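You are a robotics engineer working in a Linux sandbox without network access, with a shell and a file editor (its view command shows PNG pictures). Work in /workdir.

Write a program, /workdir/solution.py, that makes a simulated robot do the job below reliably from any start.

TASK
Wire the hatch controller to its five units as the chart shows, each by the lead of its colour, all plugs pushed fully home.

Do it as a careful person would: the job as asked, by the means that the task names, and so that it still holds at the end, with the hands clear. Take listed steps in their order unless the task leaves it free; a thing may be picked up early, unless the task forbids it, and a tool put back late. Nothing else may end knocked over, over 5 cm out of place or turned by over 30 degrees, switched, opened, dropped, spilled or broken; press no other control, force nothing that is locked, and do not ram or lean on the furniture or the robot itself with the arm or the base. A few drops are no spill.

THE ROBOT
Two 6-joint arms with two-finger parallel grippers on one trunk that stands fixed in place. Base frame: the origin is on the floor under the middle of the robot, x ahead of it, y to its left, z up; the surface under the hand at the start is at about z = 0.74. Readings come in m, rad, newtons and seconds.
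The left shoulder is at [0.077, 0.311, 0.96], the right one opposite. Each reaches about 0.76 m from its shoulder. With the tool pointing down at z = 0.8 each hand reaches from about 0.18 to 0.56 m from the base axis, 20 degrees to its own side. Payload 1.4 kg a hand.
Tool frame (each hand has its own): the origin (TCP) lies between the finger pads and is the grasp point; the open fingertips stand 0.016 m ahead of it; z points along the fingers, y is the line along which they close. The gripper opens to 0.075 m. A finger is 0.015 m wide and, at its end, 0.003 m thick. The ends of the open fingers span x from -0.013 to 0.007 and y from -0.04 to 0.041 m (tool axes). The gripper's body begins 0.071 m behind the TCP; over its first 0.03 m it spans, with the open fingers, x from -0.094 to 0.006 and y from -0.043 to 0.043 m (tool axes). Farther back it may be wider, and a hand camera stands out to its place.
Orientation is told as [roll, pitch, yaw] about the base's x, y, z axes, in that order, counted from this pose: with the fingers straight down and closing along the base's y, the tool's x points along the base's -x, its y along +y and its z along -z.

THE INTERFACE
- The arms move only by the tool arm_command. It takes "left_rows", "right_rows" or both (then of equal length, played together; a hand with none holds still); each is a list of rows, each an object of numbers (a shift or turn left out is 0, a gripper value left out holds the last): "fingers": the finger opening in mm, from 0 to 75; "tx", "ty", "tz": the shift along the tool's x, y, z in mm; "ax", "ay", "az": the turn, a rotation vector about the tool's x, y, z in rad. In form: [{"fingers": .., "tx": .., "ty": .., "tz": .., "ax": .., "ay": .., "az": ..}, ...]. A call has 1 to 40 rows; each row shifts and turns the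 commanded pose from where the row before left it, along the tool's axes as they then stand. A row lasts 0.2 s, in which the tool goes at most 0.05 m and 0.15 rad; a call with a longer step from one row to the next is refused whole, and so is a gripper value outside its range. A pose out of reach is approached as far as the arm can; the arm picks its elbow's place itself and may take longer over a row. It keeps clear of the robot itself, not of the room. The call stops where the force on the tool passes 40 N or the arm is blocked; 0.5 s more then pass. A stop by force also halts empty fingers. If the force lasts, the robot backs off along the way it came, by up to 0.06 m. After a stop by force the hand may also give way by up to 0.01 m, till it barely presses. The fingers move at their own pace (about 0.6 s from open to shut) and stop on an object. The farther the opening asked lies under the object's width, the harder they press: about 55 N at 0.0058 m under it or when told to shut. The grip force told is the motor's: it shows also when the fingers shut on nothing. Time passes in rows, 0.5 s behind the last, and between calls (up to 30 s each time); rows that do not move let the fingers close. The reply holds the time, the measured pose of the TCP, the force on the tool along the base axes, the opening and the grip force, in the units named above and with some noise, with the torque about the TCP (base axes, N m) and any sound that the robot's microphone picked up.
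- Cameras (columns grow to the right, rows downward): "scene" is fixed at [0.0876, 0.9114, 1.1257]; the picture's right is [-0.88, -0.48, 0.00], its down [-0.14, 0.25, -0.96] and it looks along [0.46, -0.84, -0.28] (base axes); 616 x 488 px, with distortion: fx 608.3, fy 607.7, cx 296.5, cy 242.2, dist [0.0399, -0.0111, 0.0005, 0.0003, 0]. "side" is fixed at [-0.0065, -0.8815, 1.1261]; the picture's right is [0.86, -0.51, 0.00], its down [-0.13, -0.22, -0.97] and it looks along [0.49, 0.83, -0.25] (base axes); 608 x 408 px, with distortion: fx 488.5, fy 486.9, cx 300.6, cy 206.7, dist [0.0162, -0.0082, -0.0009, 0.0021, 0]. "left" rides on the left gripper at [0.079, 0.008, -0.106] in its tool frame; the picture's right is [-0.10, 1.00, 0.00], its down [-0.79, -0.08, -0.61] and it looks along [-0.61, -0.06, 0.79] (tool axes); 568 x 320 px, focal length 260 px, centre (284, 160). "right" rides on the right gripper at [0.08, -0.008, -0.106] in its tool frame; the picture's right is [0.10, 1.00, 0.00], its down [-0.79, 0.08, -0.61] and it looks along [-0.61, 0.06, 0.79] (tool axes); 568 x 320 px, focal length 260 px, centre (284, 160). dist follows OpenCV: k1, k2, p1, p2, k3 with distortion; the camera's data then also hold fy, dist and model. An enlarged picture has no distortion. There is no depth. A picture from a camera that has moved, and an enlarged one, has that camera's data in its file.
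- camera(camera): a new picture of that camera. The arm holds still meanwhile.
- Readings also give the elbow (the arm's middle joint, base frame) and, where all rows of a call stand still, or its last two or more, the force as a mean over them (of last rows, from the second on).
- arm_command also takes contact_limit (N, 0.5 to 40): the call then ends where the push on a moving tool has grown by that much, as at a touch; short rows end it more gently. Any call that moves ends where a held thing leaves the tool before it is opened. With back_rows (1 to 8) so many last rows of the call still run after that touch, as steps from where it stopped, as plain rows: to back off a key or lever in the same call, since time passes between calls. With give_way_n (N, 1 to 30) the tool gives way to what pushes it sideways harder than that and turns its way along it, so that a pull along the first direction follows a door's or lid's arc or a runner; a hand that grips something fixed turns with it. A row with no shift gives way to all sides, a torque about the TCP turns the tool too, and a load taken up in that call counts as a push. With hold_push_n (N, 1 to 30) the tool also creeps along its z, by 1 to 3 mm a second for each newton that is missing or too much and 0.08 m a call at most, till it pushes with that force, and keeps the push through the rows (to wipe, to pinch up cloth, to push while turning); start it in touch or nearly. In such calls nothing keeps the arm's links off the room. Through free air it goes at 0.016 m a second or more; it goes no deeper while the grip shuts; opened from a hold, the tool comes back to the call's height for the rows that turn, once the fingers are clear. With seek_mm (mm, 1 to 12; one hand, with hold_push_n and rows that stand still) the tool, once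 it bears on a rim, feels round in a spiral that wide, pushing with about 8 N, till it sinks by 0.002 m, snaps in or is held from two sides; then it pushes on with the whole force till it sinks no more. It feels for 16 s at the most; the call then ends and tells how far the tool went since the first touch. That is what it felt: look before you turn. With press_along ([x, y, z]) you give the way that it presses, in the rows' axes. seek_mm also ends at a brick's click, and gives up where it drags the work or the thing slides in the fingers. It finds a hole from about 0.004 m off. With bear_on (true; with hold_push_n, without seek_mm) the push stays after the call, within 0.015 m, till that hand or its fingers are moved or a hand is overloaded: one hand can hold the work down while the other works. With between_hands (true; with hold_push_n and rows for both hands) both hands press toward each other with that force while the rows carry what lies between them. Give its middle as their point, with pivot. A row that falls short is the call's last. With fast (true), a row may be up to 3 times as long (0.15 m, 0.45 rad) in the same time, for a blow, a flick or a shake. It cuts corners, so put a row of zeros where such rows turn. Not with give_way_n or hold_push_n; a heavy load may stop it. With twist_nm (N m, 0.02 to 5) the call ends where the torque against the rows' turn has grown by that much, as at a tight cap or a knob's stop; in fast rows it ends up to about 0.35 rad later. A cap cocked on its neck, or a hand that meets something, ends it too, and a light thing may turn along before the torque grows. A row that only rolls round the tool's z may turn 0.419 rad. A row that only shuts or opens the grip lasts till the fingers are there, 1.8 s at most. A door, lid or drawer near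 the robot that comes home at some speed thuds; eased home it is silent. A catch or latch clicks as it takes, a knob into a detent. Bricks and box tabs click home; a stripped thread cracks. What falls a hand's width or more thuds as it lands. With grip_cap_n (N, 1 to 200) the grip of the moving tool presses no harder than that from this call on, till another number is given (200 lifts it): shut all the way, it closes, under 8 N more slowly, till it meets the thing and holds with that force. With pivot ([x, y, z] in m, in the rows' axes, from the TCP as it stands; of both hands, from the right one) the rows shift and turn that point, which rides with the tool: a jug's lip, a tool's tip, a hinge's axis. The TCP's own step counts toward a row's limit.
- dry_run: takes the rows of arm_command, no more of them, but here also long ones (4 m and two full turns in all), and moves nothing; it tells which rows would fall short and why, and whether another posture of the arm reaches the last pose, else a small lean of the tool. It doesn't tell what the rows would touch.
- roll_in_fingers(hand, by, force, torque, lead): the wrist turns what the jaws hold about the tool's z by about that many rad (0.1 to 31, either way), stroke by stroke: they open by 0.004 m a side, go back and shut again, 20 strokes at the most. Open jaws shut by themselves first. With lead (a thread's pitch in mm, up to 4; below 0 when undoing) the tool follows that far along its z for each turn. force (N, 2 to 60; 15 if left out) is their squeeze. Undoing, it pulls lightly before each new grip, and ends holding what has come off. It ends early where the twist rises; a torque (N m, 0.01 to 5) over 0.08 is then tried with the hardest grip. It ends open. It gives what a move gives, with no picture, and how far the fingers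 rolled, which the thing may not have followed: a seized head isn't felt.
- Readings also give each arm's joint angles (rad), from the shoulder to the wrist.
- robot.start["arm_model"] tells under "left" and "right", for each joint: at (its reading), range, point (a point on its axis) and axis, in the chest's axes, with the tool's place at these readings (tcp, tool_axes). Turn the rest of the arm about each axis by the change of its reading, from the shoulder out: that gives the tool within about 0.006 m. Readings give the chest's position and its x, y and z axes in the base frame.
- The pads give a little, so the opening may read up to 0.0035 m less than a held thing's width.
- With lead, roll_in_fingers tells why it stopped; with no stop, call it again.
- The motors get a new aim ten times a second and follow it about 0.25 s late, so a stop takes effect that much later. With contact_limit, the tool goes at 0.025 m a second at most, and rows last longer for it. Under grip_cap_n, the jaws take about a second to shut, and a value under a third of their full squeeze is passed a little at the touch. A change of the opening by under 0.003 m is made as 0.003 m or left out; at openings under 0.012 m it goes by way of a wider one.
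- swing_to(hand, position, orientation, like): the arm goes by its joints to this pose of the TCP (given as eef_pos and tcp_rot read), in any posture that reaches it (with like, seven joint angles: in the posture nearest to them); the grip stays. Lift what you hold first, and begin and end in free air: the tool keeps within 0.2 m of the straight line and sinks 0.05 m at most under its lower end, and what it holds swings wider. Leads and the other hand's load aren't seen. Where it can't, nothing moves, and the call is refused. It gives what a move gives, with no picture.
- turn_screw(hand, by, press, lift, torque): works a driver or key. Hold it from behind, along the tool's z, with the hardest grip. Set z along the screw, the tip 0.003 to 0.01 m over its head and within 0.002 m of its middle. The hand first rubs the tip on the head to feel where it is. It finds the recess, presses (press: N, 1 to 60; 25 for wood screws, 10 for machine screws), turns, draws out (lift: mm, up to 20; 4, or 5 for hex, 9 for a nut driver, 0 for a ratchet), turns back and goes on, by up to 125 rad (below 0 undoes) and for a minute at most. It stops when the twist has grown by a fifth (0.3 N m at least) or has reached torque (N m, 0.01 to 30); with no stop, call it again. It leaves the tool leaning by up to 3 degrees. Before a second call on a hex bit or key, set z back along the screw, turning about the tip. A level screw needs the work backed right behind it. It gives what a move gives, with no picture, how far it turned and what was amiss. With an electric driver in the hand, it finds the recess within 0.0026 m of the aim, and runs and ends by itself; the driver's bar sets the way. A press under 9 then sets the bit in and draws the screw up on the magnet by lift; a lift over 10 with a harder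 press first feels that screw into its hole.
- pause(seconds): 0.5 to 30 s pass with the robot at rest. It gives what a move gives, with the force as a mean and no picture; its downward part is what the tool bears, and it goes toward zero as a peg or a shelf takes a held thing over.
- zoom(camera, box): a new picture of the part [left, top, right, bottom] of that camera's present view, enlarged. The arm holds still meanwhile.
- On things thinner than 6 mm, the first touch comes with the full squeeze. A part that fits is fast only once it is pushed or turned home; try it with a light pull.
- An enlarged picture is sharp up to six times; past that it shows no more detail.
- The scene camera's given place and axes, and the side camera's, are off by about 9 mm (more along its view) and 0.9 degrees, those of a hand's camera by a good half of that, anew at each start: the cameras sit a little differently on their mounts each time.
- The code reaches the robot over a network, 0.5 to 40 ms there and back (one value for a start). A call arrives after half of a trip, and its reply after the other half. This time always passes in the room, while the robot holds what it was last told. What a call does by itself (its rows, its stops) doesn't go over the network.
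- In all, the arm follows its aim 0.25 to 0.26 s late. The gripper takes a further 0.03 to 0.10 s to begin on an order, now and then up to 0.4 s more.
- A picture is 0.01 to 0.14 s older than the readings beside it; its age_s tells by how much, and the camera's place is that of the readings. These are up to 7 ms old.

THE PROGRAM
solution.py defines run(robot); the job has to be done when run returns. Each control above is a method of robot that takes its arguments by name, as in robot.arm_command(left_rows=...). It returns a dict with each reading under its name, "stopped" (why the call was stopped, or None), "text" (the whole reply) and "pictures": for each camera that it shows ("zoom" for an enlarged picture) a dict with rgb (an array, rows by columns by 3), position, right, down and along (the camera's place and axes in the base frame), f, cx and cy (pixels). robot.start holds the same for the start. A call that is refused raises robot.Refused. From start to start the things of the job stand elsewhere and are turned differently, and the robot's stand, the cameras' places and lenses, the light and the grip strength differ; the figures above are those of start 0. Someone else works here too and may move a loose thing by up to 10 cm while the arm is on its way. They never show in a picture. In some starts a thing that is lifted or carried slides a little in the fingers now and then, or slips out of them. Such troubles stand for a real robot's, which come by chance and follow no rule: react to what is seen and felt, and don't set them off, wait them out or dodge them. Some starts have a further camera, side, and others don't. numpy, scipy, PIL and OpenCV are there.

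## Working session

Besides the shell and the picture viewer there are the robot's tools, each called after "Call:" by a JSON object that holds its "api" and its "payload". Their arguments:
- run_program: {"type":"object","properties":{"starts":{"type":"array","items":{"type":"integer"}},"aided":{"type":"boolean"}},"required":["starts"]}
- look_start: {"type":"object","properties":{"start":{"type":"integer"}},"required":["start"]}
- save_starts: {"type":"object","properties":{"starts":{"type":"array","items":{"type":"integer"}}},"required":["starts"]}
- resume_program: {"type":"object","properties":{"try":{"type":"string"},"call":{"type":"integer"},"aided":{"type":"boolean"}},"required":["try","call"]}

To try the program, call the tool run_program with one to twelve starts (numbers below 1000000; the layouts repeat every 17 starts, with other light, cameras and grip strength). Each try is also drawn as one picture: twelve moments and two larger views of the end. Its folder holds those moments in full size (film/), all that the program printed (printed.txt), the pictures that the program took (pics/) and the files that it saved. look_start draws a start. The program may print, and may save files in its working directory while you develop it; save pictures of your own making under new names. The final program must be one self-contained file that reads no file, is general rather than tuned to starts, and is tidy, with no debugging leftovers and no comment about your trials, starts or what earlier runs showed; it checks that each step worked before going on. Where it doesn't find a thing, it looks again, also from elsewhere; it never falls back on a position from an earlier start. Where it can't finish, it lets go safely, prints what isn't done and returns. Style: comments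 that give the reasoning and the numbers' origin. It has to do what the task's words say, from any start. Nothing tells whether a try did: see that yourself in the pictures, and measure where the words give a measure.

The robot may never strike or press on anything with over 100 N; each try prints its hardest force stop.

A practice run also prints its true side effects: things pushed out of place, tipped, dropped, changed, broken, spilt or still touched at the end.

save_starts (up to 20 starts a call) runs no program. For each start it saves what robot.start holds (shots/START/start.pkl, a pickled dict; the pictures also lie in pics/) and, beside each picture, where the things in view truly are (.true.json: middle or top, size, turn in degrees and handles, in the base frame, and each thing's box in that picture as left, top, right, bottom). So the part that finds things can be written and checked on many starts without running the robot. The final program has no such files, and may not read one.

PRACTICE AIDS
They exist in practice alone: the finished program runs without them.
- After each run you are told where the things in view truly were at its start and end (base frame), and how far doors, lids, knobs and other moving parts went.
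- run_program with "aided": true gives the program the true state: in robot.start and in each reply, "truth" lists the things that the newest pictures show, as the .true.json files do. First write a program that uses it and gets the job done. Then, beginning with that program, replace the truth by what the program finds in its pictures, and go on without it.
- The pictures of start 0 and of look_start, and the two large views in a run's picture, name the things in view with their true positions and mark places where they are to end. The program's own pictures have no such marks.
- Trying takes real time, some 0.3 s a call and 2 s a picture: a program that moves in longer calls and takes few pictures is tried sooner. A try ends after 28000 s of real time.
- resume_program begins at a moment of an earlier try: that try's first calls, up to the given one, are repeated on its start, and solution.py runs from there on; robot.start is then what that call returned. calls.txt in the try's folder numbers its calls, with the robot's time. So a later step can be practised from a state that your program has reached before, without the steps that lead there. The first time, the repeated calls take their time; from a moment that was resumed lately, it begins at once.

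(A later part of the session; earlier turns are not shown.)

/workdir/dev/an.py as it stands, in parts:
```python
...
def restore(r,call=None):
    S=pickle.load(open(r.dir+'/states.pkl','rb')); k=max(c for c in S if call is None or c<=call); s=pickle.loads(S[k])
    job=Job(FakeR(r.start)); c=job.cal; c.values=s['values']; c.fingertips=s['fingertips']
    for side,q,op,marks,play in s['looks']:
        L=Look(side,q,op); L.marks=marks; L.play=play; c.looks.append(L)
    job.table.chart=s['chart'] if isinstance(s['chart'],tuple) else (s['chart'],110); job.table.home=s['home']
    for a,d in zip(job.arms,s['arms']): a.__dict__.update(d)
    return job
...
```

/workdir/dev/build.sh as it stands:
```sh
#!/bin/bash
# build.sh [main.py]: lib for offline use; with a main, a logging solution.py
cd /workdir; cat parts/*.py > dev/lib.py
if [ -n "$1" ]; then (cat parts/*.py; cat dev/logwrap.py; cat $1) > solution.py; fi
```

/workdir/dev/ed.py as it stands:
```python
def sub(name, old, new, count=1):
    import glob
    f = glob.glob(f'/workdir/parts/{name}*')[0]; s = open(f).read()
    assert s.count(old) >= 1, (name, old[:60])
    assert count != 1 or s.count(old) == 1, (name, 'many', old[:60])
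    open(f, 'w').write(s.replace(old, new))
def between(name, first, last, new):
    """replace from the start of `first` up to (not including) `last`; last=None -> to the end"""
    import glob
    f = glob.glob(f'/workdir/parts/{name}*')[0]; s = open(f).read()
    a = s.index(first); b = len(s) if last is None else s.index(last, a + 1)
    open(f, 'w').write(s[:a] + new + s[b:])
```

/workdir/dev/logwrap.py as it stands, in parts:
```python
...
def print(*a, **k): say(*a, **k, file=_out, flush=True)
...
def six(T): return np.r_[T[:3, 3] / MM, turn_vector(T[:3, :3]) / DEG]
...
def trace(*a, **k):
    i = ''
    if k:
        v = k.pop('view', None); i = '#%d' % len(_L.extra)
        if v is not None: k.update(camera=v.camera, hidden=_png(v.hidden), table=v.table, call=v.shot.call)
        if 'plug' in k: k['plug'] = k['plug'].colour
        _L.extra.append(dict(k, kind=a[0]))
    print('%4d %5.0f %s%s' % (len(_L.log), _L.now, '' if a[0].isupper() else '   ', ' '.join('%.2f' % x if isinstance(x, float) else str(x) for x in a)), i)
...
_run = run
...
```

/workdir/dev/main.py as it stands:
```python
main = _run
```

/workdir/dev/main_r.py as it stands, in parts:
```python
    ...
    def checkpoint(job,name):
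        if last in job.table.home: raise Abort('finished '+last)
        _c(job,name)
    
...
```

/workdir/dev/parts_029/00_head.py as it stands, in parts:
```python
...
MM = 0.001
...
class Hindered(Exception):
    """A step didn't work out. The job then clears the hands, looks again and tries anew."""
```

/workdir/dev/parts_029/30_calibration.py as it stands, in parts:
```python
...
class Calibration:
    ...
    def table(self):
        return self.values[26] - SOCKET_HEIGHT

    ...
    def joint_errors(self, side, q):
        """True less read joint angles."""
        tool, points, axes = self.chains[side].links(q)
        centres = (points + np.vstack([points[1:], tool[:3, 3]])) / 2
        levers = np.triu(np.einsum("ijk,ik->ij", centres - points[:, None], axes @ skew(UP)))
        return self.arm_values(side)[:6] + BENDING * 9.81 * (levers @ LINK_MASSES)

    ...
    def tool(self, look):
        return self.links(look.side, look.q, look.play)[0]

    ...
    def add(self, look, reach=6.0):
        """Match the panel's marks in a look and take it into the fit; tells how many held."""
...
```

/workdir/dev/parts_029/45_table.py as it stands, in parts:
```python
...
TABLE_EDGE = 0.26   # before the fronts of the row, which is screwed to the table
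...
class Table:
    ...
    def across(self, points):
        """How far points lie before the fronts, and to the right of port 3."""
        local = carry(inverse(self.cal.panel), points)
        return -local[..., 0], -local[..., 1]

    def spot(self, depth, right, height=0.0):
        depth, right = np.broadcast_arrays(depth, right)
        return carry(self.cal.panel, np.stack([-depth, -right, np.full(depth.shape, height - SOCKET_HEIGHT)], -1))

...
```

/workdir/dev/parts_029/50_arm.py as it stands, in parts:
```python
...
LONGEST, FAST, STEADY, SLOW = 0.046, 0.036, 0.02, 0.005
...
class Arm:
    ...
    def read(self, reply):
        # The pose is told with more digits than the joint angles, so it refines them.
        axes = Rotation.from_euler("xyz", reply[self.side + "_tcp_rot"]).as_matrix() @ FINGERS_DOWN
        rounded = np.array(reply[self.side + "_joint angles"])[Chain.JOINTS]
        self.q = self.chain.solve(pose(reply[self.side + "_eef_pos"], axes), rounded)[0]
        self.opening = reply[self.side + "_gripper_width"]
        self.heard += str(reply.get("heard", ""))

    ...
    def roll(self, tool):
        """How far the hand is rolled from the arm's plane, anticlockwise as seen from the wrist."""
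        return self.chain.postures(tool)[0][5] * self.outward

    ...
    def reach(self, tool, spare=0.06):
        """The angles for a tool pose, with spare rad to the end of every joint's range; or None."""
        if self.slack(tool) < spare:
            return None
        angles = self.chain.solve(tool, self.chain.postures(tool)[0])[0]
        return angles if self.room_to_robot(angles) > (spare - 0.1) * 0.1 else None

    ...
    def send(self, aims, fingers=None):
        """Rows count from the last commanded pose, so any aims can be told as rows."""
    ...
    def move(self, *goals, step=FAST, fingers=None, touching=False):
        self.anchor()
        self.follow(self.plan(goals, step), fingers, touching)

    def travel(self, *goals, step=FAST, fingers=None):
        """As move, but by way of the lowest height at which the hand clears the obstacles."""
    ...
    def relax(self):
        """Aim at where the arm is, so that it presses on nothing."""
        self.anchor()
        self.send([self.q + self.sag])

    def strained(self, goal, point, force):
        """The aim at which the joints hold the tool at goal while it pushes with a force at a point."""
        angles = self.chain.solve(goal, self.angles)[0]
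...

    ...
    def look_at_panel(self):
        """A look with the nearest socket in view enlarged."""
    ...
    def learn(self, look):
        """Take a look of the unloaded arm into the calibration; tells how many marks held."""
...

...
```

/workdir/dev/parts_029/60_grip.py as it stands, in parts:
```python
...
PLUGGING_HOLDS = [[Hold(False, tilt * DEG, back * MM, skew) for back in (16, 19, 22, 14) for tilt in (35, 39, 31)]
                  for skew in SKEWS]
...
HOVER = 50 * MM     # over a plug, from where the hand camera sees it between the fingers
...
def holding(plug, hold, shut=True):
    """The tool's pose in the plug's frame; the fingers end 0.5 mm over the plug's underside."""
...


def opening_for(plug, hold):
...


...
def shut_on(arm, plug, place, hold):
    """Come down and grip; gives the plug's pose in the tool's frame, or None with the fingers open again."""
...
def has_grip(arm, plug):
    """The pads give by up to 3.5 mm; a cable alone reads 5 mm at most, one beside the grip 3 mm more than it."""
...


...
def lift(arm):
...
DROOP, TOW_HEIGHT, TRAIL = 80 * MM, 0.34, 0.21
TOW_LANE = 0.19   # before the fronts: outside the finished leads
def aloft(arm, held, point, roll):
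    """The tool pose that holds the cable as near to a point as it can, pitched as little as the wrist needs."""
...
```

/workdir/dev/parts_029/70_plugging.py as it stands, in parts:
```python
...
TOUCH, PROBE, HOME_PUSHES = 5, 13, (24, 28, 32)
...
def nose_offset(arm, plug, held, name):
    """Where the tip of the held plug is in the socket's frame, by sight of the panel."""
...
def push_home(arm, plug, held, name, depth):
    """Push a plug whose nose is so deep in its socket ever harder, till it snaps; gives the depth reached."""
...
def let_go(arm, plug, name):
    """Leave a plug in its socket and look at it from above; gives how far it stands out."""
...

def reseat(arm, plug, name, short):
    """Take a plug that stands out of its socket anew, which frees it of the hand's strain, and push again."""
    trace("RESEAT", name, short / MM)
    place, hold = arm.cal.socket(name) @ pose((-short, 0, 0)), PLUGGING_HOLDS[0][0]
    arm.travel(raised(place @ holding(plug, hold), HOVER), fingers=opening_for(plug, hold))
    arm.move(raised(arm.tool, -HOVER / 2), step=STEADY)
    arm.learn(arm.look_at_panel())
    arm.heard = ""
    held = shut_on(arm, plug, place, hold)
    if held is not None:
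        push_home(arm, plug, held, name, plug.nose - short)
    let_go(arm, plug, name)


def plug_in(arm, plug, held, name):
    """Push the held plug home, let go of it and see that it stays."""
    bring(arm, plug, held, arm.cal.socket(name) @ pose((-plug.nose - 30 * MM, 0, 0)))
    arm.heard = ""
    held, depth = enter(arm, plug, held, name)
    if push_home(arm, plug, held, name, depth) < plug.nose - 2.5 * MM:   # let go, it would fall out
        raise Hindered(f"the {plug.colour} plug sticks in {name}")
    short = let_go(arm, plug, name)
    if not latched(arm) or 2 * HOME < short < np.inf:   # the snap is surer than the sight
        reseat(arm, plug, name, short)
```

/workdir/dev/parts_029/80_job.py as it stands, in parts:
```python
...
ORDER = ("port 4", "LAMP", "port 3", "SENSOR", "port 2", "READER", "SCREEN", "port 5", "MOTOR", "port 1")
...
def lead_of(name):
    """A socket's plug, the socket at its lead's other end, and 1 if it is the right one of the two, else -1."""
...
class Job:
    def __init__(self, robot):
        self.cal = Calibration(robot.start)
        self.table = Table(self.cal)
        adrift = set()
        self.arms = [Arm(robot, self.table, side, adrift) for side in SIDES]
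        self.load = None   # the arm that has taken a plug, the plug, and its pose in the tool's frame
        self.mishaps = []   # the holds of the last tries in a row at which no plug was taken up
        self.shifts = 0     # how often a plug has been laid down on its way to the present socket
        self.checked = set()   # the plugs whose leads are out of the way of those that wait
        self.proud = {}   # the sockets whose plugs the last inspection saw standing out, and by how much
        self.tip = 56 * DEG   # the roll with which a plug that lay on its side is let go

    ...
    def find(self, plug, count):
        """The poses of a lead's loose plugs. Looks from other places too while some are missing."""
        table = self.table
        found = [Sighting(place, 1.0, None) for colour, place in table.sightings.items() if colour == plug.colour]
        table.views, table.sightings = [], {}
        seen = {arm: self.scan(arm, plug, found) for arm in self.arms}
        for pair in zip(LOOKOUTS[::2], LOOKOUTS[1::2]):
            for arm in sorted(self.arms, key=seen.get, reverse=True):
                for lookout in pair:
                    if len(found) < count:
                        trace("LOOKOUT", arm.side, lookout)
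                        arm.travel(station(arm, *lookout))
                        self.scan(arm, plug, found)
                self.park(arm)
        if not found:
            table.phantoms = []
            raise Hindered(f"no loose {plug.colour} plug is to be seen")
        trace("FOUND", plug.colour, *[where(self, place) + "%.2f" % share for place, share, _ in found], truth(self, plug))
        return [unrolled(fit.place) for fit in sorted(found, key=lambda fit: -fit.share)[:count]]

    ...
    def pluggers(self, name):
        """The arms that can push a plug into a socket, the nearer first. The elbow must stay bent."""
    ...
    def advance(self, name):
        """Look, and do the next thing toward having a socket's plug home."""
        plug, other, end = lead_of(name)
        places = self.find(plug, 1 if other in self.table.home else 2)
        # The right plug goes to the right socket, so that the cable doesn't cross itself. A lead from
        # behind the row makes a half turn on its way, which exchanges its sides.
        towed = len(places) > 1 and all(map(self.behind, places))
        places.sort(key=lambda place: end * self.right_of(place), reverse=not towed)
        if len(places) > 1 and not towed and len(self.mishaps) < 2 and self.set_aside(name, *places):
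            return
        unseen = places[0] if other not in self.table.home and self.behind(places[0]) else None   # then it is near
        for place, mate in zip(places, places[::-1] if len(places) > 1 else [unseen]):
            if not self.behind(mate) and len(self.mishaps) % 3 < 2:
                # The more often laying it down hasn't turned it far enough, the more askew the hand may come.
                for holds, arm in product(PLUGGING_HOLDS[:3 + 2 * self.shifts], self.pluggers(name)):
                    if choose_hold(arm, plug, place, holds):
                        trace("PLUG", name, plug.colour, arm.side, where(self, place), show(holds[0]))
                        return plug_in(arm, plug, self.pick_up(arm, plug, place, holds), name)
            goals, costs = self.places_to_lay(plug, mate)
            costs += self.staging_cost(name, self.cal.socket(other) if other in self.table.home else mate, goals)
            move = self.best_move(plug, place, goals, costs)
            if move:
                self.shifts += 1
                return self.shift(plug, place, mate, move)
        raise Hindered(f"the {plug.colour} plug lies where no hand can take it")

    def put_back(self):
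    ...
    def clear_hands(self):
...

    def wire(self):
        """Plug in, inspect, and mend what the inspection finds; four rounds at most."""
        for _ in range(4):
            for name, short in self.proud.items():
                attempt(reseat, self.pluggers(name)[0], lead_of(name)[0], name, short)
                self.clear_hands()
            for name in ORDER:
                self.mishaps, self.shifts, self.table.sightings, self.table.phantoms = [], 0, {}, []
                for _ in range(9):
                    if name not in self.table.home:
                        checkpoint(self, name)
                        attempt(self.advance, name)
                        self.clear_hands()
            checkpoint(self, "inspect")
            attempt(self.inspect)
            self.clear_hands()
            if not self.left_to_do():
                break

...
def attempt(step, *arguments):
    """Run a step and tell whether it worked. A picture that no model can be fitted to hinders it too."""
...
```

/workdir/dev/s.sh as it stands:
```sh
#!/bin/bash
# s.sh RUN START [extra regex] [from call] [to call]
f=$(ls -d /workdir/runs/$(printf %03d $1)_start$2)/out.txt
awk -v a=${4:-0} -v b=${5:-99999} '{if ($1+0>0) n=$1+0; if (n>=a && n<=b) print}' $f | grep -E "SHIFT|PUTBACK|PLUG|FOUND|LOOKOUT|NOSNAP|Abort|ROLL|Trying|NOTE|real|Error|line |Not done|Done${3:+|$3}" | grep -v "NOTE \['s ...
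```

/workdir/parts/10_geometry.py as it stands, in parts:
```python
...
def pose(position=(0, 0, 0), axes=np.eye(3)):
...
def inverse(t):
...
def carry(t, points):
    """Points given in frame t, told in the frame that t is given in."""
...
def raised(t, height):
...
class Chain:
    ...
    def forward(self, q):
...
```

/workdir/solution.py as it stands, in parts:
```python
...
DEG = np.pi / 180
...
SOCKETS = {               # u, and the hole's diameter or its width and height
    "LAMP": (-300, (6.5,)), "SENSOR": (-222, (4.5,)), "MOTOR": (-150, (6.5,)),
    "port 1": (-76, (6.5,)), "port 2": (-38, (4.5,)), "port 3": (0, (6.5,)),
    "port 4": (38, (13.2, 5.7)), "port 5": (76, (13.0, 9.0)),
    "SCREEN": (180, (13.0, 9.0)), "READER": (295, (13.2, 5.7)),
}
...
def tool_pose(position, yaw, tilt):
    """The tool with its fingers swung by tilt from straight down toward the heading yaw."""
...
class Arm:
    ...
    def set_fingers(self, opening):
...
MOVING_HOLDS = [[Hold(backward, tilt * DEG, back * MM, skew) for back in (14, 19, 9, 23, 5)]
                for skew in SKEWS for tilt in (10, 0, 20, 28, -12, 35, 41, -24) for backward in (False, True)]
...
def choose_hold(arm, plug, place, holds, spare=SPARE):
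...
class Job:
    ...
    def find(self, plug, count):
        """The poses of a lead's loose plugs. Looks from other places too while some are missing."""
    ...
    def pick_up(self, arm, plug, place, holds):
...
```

View /workdir/view/a.png

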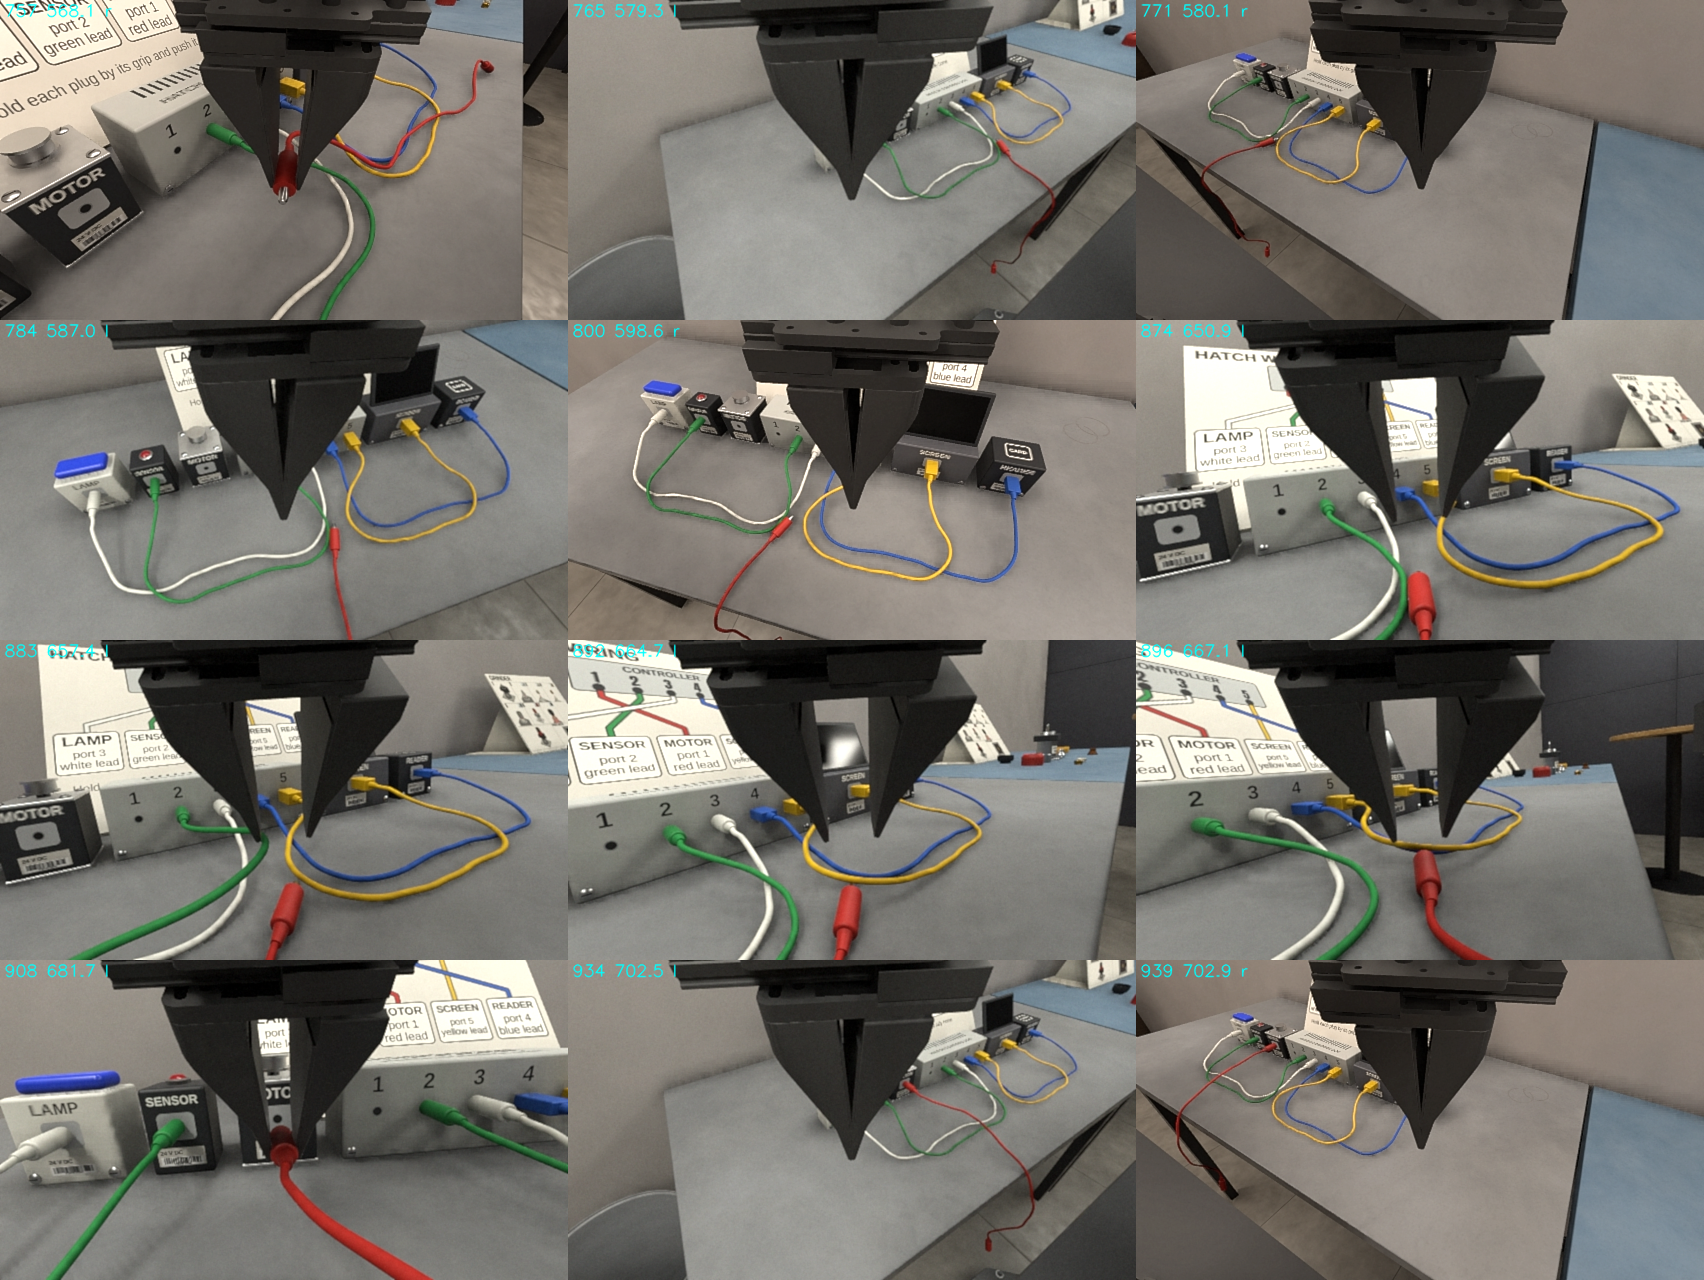

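```bash
cd /workdir && cat dev/t.sh; ls runs | grep -E "^02[3489]" | tr '\n' ' '; echo; ls runs/028_start138; dev/t.sh 28 138 "zzzz" | grep -E "red|yellow" | cut -c1-220
```

```text
#!/bin/bash
# t.sh RUN START [regex] [from] [to]: terse log
/workdir/dev/s.sh "$@" | sed -e 's/ T\[.*//' | awk '/LOOKOUT/{n++; next} {if(n) print "  lookouts",n; n=0; print}'
023_start102 023_start103 023_start104 023_start105 023_start106 023_start107 023_start108 023_start109 023_start110 023_start111 023_start112 023_start113 024_start114 024_start115 024_start116 024_start117 024_start118 024_start119 024_start120 024_start121 024_start125 024_start128 024_start129 024_start145 028_start138 028_start139 028_start140 028_start141 028_start142 028_start143 028_start144 028_start146 028_start147 028_start149 028_start151 028_start162 029_start200 029_start201 029_start202 029_start203 029_start204 029_start205 029_start206 029_start207 029_start208 029_start209 029_start210 029_start211 
calls.txt
extra.pkl
film
film.png
log.pkl
out.txt
pics
printed.txt
solution.py
states.pkl
 573 399 FOUND yellow (d10 u-438 -152°)1.00 (d-17 u-385 -152°)1.00 
 573 399 SHIFT yellow left (d10 u-438 -152°) -> (d105 u80 -130°) 0.213 B0 b14 
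 609 449 FOUND yellow (d99 u-316 82°)0.88 (d106 u74 -92°)0.99 
 609 449 PLUG SCREEN yellow right (d106 u74 -92°) F35 b16 skew24 
 663 490 FOUND yellow (d145 u-228 113°)0.80 
 663 490 PLUG port 5 yellow right (d145 u-228 113°) F35 b16 
 728 549 FOUND red (d-162 u406 166°)1.00 (d-175 u348 166°)1.00 
 728 549 SHIFT red right (d-162 u406 166°) -> (d90 u-144 130°) 0.135 B20 b14 
 775 608 FOUND red (d87 u-138 81°)1.00 (d149 u246 -90°)1.00 
 775 608 PLUG MOTOR red right (d87 u-138 81°) F35 b16 
 826 649 FOUND red (d163 u168 -98°)1.00 
 826 649 PLUG port 1 red left (d163 u168 -98°) F35 b16 
```

```bash
cd /workdir && cat dev/logwrap.py; cat dev/sum.sh; cat dev/t_tow.py | head -40
```

```text
import pickle as _pickle, time as _time, traceback as _tb
np.set_printoptions(precision=2, suppress=True, linewidth=200)
_out = open('out.txt', 'w'); say = print; _L = None
def print(*a, **k): say(*a, **k, file=_out, flush=True)
def notes(o): return [t for t in o['text'].split('\n') if not t.startswith(('left_', 'right_', 'chest', 'time_s', 'head pan', 'left joints', 'right joints', 'stops so far', 'heard: snap'))]
def six(T): return np.r_[T[:3, 3] / MM, turn_vector(T[:3, :3]) / DEG]
def where(job, T): return '(d%d u%d %d°)' % (*(np.array(job.table.across(carry(T, (-0.014, 0, 0)))) / MM), heading(T) / DEG)
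def show(h): return '%s%d b%d%s' % ('B' if h.backward else 'F', round(h.tilt / DEG), round(h.back / MM), ' skew%d' % round(h.skew / DEG) if h.skew else '')
def _png(a): return cv2.imencode('.png', a)[1]
def trace(*a, **k):
    i = ''
    if k:
        v = k.pop('view', None); i = '#%d' % len(_L.extra)
        if v is not None: k.update(camera=v.camera, hidden=_png(v.hidden), table=v.table, call=v.shot.call)
        if 'plug' in k: k['plug'] = k['plug'].colour
        _L.extra.append(dict(k, kind=a[0]))
    print('%4d %5.0f %s%s' % (len(_L.log), _L.now, '' if a[0].isupper() else '   ', ' '.join('%.2f' % x if isinstance(x, float) else str(x) for x in a)), i)
_shot_init = Shot.__init__
def _init(s, p): _shot_init(s, p); s.call = p.get('call')
Shot.__init__ = _init
class Log:
    def __init__(s, r): s.r = r; s.log = []; s.start = r.start; s.Refused = r.Refused; s.tag = ''; s.extra = []; s.now = 0; s.states = {}
    def __getattr__(s, n):
        f = getattr(s.r, n)
        def g(**k):
            t = _time.time(); o = f(**k); s.now = o.get('time_s', s.now)
            d = {a: b for a, b in o.items() if a != 'pictures'}
            for p in o.get('pictures', {}).values(): p['call'] = len(s.log)
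            d['pictures'] = {c: dict(p, rgb=cv2.imencode('.jpg', p['rgb'], [cv2.IMWRITE_JPEG_QUALITY, 97, cv2.IMWRITE_JPEG_SAMPLING_FACTOR, cv2.IMWRITE_JPEG_SAMPLING_FACTOR_444])[1]) for c, p in o.get('pictures', {}).items()}
            s.log.append((n, k, d, _time.time() - t, s.tag))
            if n in ('arm_command', 'swing_to') and notes(o): trace('NOTE', notes(o))
            return o
        return g
    def dump(s):
        _pickle.dump((s.start, s.log), open('log.pkl', 'wb')); _pickle.dump(s.extra, open('extra.pkl', 'wb')); _pickle.dump(s.states, open('states.pkl', 'wb'))
_run = run
def run(robot):
    global _L
    _L = Log(robot); t = _time.time()
    try: main(_L)
    except Exception: print(_tb.format_exc()[-1200:]); say('EXC')
    finally: _L.dump(); print('real', round(_time.time() - t), 'cpu', round(_time.process_time()))
class Abort(Exception): pass
_tries = {}
def truth(job, plug):
    P = {}
    for n, k, d, *_ in _L.log[::-1]:
        if n not in ('camera', 'zoom'): break
        for t in d.get('truth', []):
            if t['name'] == plug.colour + ' plug': P[tuple(np.round(t['centre'], 2))] = t
    return ' '.join('T[d%d u%d z%d %d°]' % (*(np.array(job.table.across(t['centre'])) / MM), (t['centre'][2] - 0.7395) / MM, (t['yaw'] + 270) % 360 - 180) for t in P.values())
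def checkpoint(job, name):
    _tries[name] = _tries.get(name, 0) + 1
    c = job.cal
    _L.states[len(_L.log)] = _pickle.dumps(dict(values=c.values, fingertips=c.fingertips, looks=[(k.side, k.q, k.opening, k.marks, k.play) for k in c.looks[:12] + c.looks[12:][-30:]], chart=job.table.chart, home=job.table.home, arms=[{n: getattr(a, n) for n in ('lag', 'play', 'sag', 'aim', 'q', 'opening')} for a in job.arms], adrift=job.arms[0].adrift))
    if _tries[name] > MAX_TRIES: raise Abort(name)
MAX_TRIES = 12
#!/bin/bash
# sum.sh RUN: troubles per start
for d in /workdir/runs/$(printf %03d $1)_*; do echo "== $(basename $d) snaps $(grep -c 'push .*snap' $d/out.txt)"; grep -v 'was blocked' $d/out.txt | grep -E 'Trying anew|NOSNAP|RESEAT|PUTBACK|NOTE|Done|Not done|Error|Abort' -B1 | awk '/Trying anew/{print p" "$0; next} /NOSNAP|RESEAT|PUTBACK|NOTE|Not done|Error|Abort/{print} {p=$1}' | cut -c1-170; done
from an import *
def towpath(r,call,side,colour,hold,every=3):
    job=restore(r,call); arm=job.arms[SIDES.index(side)]; plug=PLUGS[colour]; held=inverse(holding(plug,hold))
    i=call
    while not (r.log[i][0]=='arm_command' and r.log[i][1].get(side+'_rows',[{}])[0].get('fingers')==0): i+=1
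    for j in range(i+1,i+6):
        if r.log[j][0]!='arm_command': break
        rows=r.log[j][1][side+'_rows']; Ts=rowsT(rows); end=r.T(j,side); q=r.q(r.prev(j),side); out=[]
        for k,T in enumerate(Ts):
            q=arm.chain.solve(end@inverse(Ts[-1])@T,q)[0]; tool=arm.chain.forward(q+job.cal.joint_errors(side,q)); P=tool@held
            if k%every==0 or k==len(Ts)-1:
                E=carry(P,(-DROOP,0,0)); d,u=np.array(job.table.across(E))/MM
                out.append('d%d u%d h%d %d°/%d'%(d,u,(E[2]-0.74)/MM,heading(P)/DEG,np.arcsin(P[2,0])/DEG))
        print(j,len(rows),' | '.join(out))
```

```bash
cd /workdir && cat > dev/towstat.py <<'EOF'
import glob,re,sys
out={'yellow':[],'red':[]}
for f in sorted(sum([glob.glob(f'/workdir/runs/{int(n):03d}_*/out.txt') for n in sys.argv[1:]],[])):
    L=[l for l in open(f) if re.search('FOUND|SHIFT|PLUG ',l)]
    for c in out:
        K=[l for l in L if c in l]
        for i,l in enumerate(K):
            m=re.findall(r'\(d(-?\d+) u(-?\d+) (-?\d+)°\)',l)
            if 'SHIFT' in l and abs(int(m[0][1]))>280 and int(m[0][0])<100:
                rest=[re.findall(r'\(d(-?\d+) u(-?\d+) (-?\d+)°\)',k) for k in K[i+1:] if 'FOUND' in k]
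                w=1 if int(m[0][1])>0 else -1
                far=[max(r,key=lambda t:w*int(t[1])) for r in rest]
                if far: out[c].append('%s:g%s,%s>%s,%s>%s'%(f.split('start')[1].split('/')[0],m[1][0],m[1][1],far[0][0],far[0][1],max(int(t[0]) for t in far)))
                break
for c in out: print(c,'  '.join(out[c]))
EOF
python3 dev/towstat.py 23 24 28
```

```text
yellow 102:g105,65>125,-302>167  103:g105,155>153,-171>153  104:g105,80>107,-316>170  105:g105,65>119,-318>169  106:g105,65>133,-303>162  107:g90,140>111,-298>140  108:g120,50>126,-313>169  109:g105,65>162,-247>174  110:g105,170>167,-205>167  111:g105,110>116,-300>210  112:g105,110>110,-297>145  113:g105,65>111,-306>168  114:g105,80>119,-303>168  115:g165,20>119,-343>175  116:g165,20>116,-341>158  117:g150,20>106,-345>134  118:g105,110>111,-302>139  119:g165,20>124,-344>168  120:g105,155>-185,-357>166  121:g105,80>95,-324>154  125:g120,65>122,-310>169  128:g105,110>128,-296>150  129:g105,110>114,-289>132  145:g105,110>130,-270>148  138:g105,80>99,-316>145  139:g165,20>110,-313>165  140:g165,20>119,-352>138  141:g90,140>105,-301>135  142:g120,65>133,-295>170  143:g90,95>159,-240>168  144:g105,170>164,-231>164  146:g105,110>121,-289>141  147:g90,80>117,-306>172  149:g165,20>118,-344>157  151:g150,20>104,-339>127  162:g105,110>113,-302>140
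red 102:g90,20>133,337>167  103:g105,20>197,467>197  104:g90,-144>121,302>174  105:g90,-144>179,291>179  106:g120,-54>107,314>178  107:g105,-84>121,302>144  108:g120,-54>109,314>123  109:g90,-99>125,288>167  110:g105,-69>114,309>160  111:g120,20>119,462>119  112:g120,-54>-130,320>177  113:g90,-114>118,294>164  114:g120,-69>114,302>164  115:g105,-69>104,312>170  116:g105,-84>122,297>164  117:g75,-99>127,288>165  118:g105,-69>105,312>174  119:g105,-84>158,252>158  120:g105,20>66,377>191  121:g90,-144>124,276>139  125:g120,-39>107,322>127  128:g120,-39>132,403>132  129:g120,20>-130,320>155  145:g120,20>85,365>141  138:g90,-144>149,246>163  139:g90,-129>117,291>160  140:g120,-69>107,311>150  141:g105,-69>119,311>162  142:g105,-69>124,288>152  143:g105,-84>115,313>175  144:g90,-69>113,306>159  146:g120,-39>-130,319>176  147:g90,-129>126,278>161  149:g105,-84>121,300>161  151:g90,-144>153,247>170  162:g120,-39>94,322>160
```

```bash
cd /workdir && grep -c "no loose\|no hand can" runs/02[0-8]_*/out.txt | grep -v ":0"; grep -h "pop" runs/02[0-8]_*/out.txt | head -5 | cut -c1-200; cat > /tmp/e.py <<'EOF'
import sys; sys.path.insert(0,'/workdir/dev')
from ed import *
between('70', 'def reseat(', 'def plug_in(', '''def grip_in_socket(arm, plug, name, short=0.0):
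    """As shut_on, for a plug that stands out of its socket by short."""
    place, hold = arm.cal.socket(name) @ pose((-short, 0, 0)), PLUGGING_HOLDS[0][0]
    arm.travel(raised(place @ holding(plug, hold), HOVER), fingers=opening_for(plug, hold))
    arm.move(raised(arm.tool, -HOVER / 2), step=STEADY)
    arm.learn(arm.look_at_panel())
    arm.heard = ""
    return shut_on(arm, plug, place, hold)


def reseat(arm, plug, name, short):
    """Take a plug that stands out of its socket anew, which frees it of the hand's strain, and push again."""
    trace("RESEAT", name, short / MM)
    held = grip_in_socket(arm, plug, name, short)
    if held is not None:
        push_home(arm, plug, held, name, plug.nose - short)
    let_go(arm, plug, name)


def unplug(arm, plug, name):
    """Draw a plug out of its socket by its grip; gives its pose in the tool's frame."""
    held = grip_in_socket(arm, plug, name)
    if held is None:
        raise Hindered(f"the fingers get no clean hold of the plug in {name}")
    socket = arm.cal.socket(name)
    out = pose(-socket[:3, 0] * plug.nose) @ arm.tool
    for force in range(0, HOME_PUSHES[-1], 3):   # the arm springs back as it comes free, so no harder than need be
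        arm.send([arm.strained(out, socket[:3, 3], -socket[:3, 0] * force)])
        trace("pull", force, six(inverse(socket) @ arm.tool @ held), arm.heard)
        if nose_offset(arm, plug, held, name)[0] < 0 and has_grip(arm, plug):
            arm.table.home.discard(name)
            return held
    arm.relax()
    raise Hindered(f"the {plug.colour} plug doesn't come out of {name}")


''')
s=open('/workdir/parts/60_grip.py').read()
s+='''

def hoist(arm, held, way):
    """Lift the held plug till its mate hangs free, and lay that in the lane, to the right (1) or left (-1)."""
    _, right = arm.table.across(arm.tool[:3, 3])
    free = 0.5   # the taut length, a plug, and 50 mm over the table
    # Going up over the table's edge, it lets a plug that hangs there come clear without catching or swinging.
    corners = [(TOW_LANE, right, 0.14), (TABLE_EDGE - 0.03, right, free), (0.12, right + way * 0.27, free),
               (0.12, right + way * (0.27 - TRAIL), TOW_HEIGHT), (0.12, right, 0.14)]
    lift(arm)
    arm.travel(*[aloft(arm, held, arm.table.spot(*corner), arm.roll(arm.tool)) for corner in corners], step=STEADY)
'''
open('/workdir/parts/60_grip.py','w').write(s)
sub('80', '''        self.checked = set() ''', '''        self.blanks = 0     # how often a search for it has found nothing that a hand can take
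        self.checked = set() ''')
sub('80', '''            table.phantoms = []
            raise''', '''            table.phantoms, self.blanks = [], self.blanks + 1
            raise''')
sub('80', '''        raise Hindered(f"the {plug.colour} plug lies where no hand can take it")
''', '''        self.blanks += 1
        raise Hindered(f"the {plug.colour} plug lies where no hand can take it")

    def haul_in(self, name):
        """Bring a loose plug that can't be had, as over the table's edge, to open ground by its mate in a socket."""
        (plug, _, end), arm = lead_of(name), self.pluggers(name)[0]
        trace("HAUL", name, arm.side)
        held = unplug(arm, plug, name)
        self.load = arm, plug, held
        hoist(arm, held, -end)
        plug_in(arm, plug, held, name)
''')
between('80', '    def wire(self):', '            checkpoint(self, "inspect")', '''    def connect(self, name):
        """Work at a socket till its plug is home, for nine steps or three fruitless searches at most."""
        self.mishaps, self.shifts, self.blanks, self.table.sightings, self.table.phantoms = [], 0, 0, {}, []
        for _ in range(9):
            if name not in self.table.home and self.blanks < 3:
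                checkpoint(self, name)
                attempt(self.advance, name)
                self.clear_hands()

    def wire(self):
        """Plug in, inspect, and mend what the inspection finds; four rounds at most."""
        for _ in range(4):
            for name, short in self.proud.items():
                attempt(reseat, self.pluggers(name)[0], lead_of(name)[0], name, short)
                self.clear_hands()
            for name in ORDER:
                self.connect(name)
                other = lead_of(name)[1]
                if name not in self.table.home and other in self.table.home:
                    attempt(self.haul_in, other)
                    self.clear_hands()
                    self.connect(other)
                    self.connect(name)
''')
EOF
python3 /tmp/e.py; dev/build.sh; dev/py <<'EOF'
# offline: is the hoist path feasible in every layout, for every socket?
seen=set()
for st in (138,139,140,141,142,143,144,146,147,149,151,162):
    r=R(28,st); job=restore(r); key=tuple(np.round(job.cal.values[24:26]/0.05))
    if key in seen: continue
    seen.add(key); out=[]
    for name in ORDER:
        (plug,_,end),arm=lead_of(name),job.pluggers(name)[0]
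        held=inverse(holding(plug,PLUGGING_HOLDS[0][0])); tool=job.cal.socket(name)@pose((-0.04,0,0.035))@inverse(held)
        a=arm.reach(tool); arm.q=a-job.cal.joint_errors(arm.side,a); arm.lag=arm.play=np.zeros(6)
        paths=[]; arm.follow=lambda p,*a,**k:paths.append(p); arm.anchor=lambda:None
        try:
            hoist(arm,held,-end); P=np.array([carry(arm.chain.forward(q)@held,(-DROOP,0,0)) for q in paths[-1]]); d,u=job.table.across(P); h=P[:,2]-job.cal.table
            i=np.flatnonzero(h>0.47)
            out.append('%s n%d up(d%d u%d) down(d%d u%d) dq%.2f'%(name,len(P),d[i[0]]/MM,u[i[0]]/MM,d[i[-1]]/MM,u[i[-1]]/MM,np.abs(np.diff(paths[-1],axis=0)).max()))
        except Hindered as e: out.append(name+' '+str(e))
    print(st,job.cal.values[24:26]); print('   '+' | '.join(o for o,n in zip(out,ORDER) if n in('port 4','LAMP','SENSOR','SCREEN','MOTOR') or ' n' not in o[4:9]))
EOF
```

```text
1091   843 NOTE ['heard: pop'] 
1107   853    enter port 1 [10.8  2.8] [-7.27 23.34 -1.23] [ 1.16 20.68 -1.39] [ 1.21 22.81 -1.83] pop 
1124   865    enter port 1 [3.83 4.21] [-8.   15.44  0.18] [ 1.24 12.81  0.23] [ 1.26 14.56 -0.39] pop 
1141   876    enter port 1 [-3.55  4.14] [-5.32  7.72  2.04] [1.22 3.98 2.07] [1.08 4.34 2.12] pop 
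1158   888    enter port 1 [-5.47  6.43] [-3.16  3.3   4.29] [1.17 1.36 2.98] [1.19 1.49 2.81] pop 
138 [ 0.44 -0.06]
   port 4 n88 up(d229 u38) down(d122 u272) dq0.09 | LAMP n87 up(d229 u-300) down(d121 u-62) dq0.12 | SENSOR n87 up(d229 u-222) down(d121 u15) dq0.09 | SCREEN n86 up(d229 u180) down(d121 u-55) dq0.11 | MOTOR n86 up(d229 u-150) down(d121 u87) dq0.09
140 [0.5  0.01]
   port 4 n86 up(d229 u38) down(d122 u271) dq0.09 | LAMP n86 up(d229 u-300) down(d122 u-66) dq0.10 | SENSOR n86 up(d229 u-222) down(d121 u13) dq0.10 | SCREEN n86 up(d229 u180) down(d121 u-55) dq0.10 | MOTOR n85 up(d229 u-150) down(d121 u85) dq0.09
141 [0.45 0.02]
   port 4 n85 up(d229 u38) down(d122 u270) dq0.09 | LAMP n87 up(d229 u-299) down(d122 u-64) dq0.14 | SENSOR n86 up(d229 u-222) down(d121 u13) dq0.10 | SCREEN n86 up(d229 u180) down(d121 u-55) dq0.10 | MOTOR n86 up(d229 u-150) down(d121 u87) dq0.10
144 [0.45 0.03]
   port 4 n85 up(d228 u38) down(d122 u273) dq0.09 | LAMP n86 up(d229 u-299) down(d122 u-66) dq0.11 | SENSOR n86 up(d229 u-222) down(d121 u11) dq0.11 | SCREEN n86 up(d229 u180) down(d121 u-57) dq0.10 | MOTOR n86 up(d229 u-150) down(d121 u85) dq0.10
151 [ 0.45 -0.09]
   port 4 n89 up(d229 u38) down(d122 u272) dq0.09 | LAMP n86 up(d229 u-300) down(d121 u-64) dq0.10 | SENSOR n86 up(d229 u-222) down(d121 u15) dq0.09 | SCREEN n85 up(d229 u180) down(d121 u-51) dq0.11 | MOTOR n85 up(d229 u-150) down(d120 u87) dq0.08
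162 [0.46 0.09]
   port 4 n85 up(d229 u37) down(d120 u275) dq0.09 | LAMP n87 up(d229 u-299) down(d122 u-65) dq0.10 | SENSOR n85 up(d229 u-221) down(d121 u9) dq0.12 | SCREEN n86 up(d229 u180) down(d121 u-57) dq0.09 | MOTOR n85 up(d229 u-150) down(d121 u83) dq0.10
```

```bash
cd /workdir && cat > dev/main_s.py <<'EOF'
MAX_TRIES = 20
def main(L):
    k = int(abs(L.start['left_eef_pos'][2]) * 1e4 + abs(L.start['right_eef_pos'][1]) * 1e4)
    seconds = ['port 3', 'port 5', 'port 2', 'port 1', 'READER']
    todo = {seconds[k % 5], seconds[(k + 1) % 5]}; trace('SABOTAGE', todo)
    plain = Job.connect
    def drop(self, name):
        plug, other, _ = lead_of(name); place = self.find(plug, 1)[0]
        for holds, arm in product(MOVING_HOLDS, self.pluggers(other) + self.arms):
            if choose_hold(arm, plug, place, holds):
                held = self.pick_up(arm, plug, place, holds); lift(arm)
                arm.travel(aloft(arm, held, self.table.spot(0.2, SOCKETS[other][0] * MM, 0.17), arm.roll(arm.tool)))
                for d, yaw, tilt in product((0.34, 0.32, 0.30, 0.28), (90, -90, 60, -60, 120, -120, 30, -30, 0), (0, -15, 15)):
                    tool = tool_pose(self.table.spot(d, SOCKETS[other][0] * MM, 0.16), yaw * DEG, tilt * DEG)
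                    if arm.reach(tool, 0.1) is not None: break
                arm.travel(tool); arm.set_fingers(40 * MM); self.load = None; todo.discard(name); trace('DROPPED', name, d)
                return
    def connect(self, name):
        for _ in range(3):
            if name in todo and lead_of(name)[1] in self.table.home:
                attempt(drop, self, name); self.clear_hands()
        plain(self, name)
    Job.connect = connect
    _run(L)
EOF
dev/build.sh dev/main_s.py; python3 -c "import ast;ast.parse(open('/workdir/solution.py').read())"; rm -rf runs/029_start203/pics/[2-9][0-9][0-9][0-9]_*
```

```text
(no output)
```

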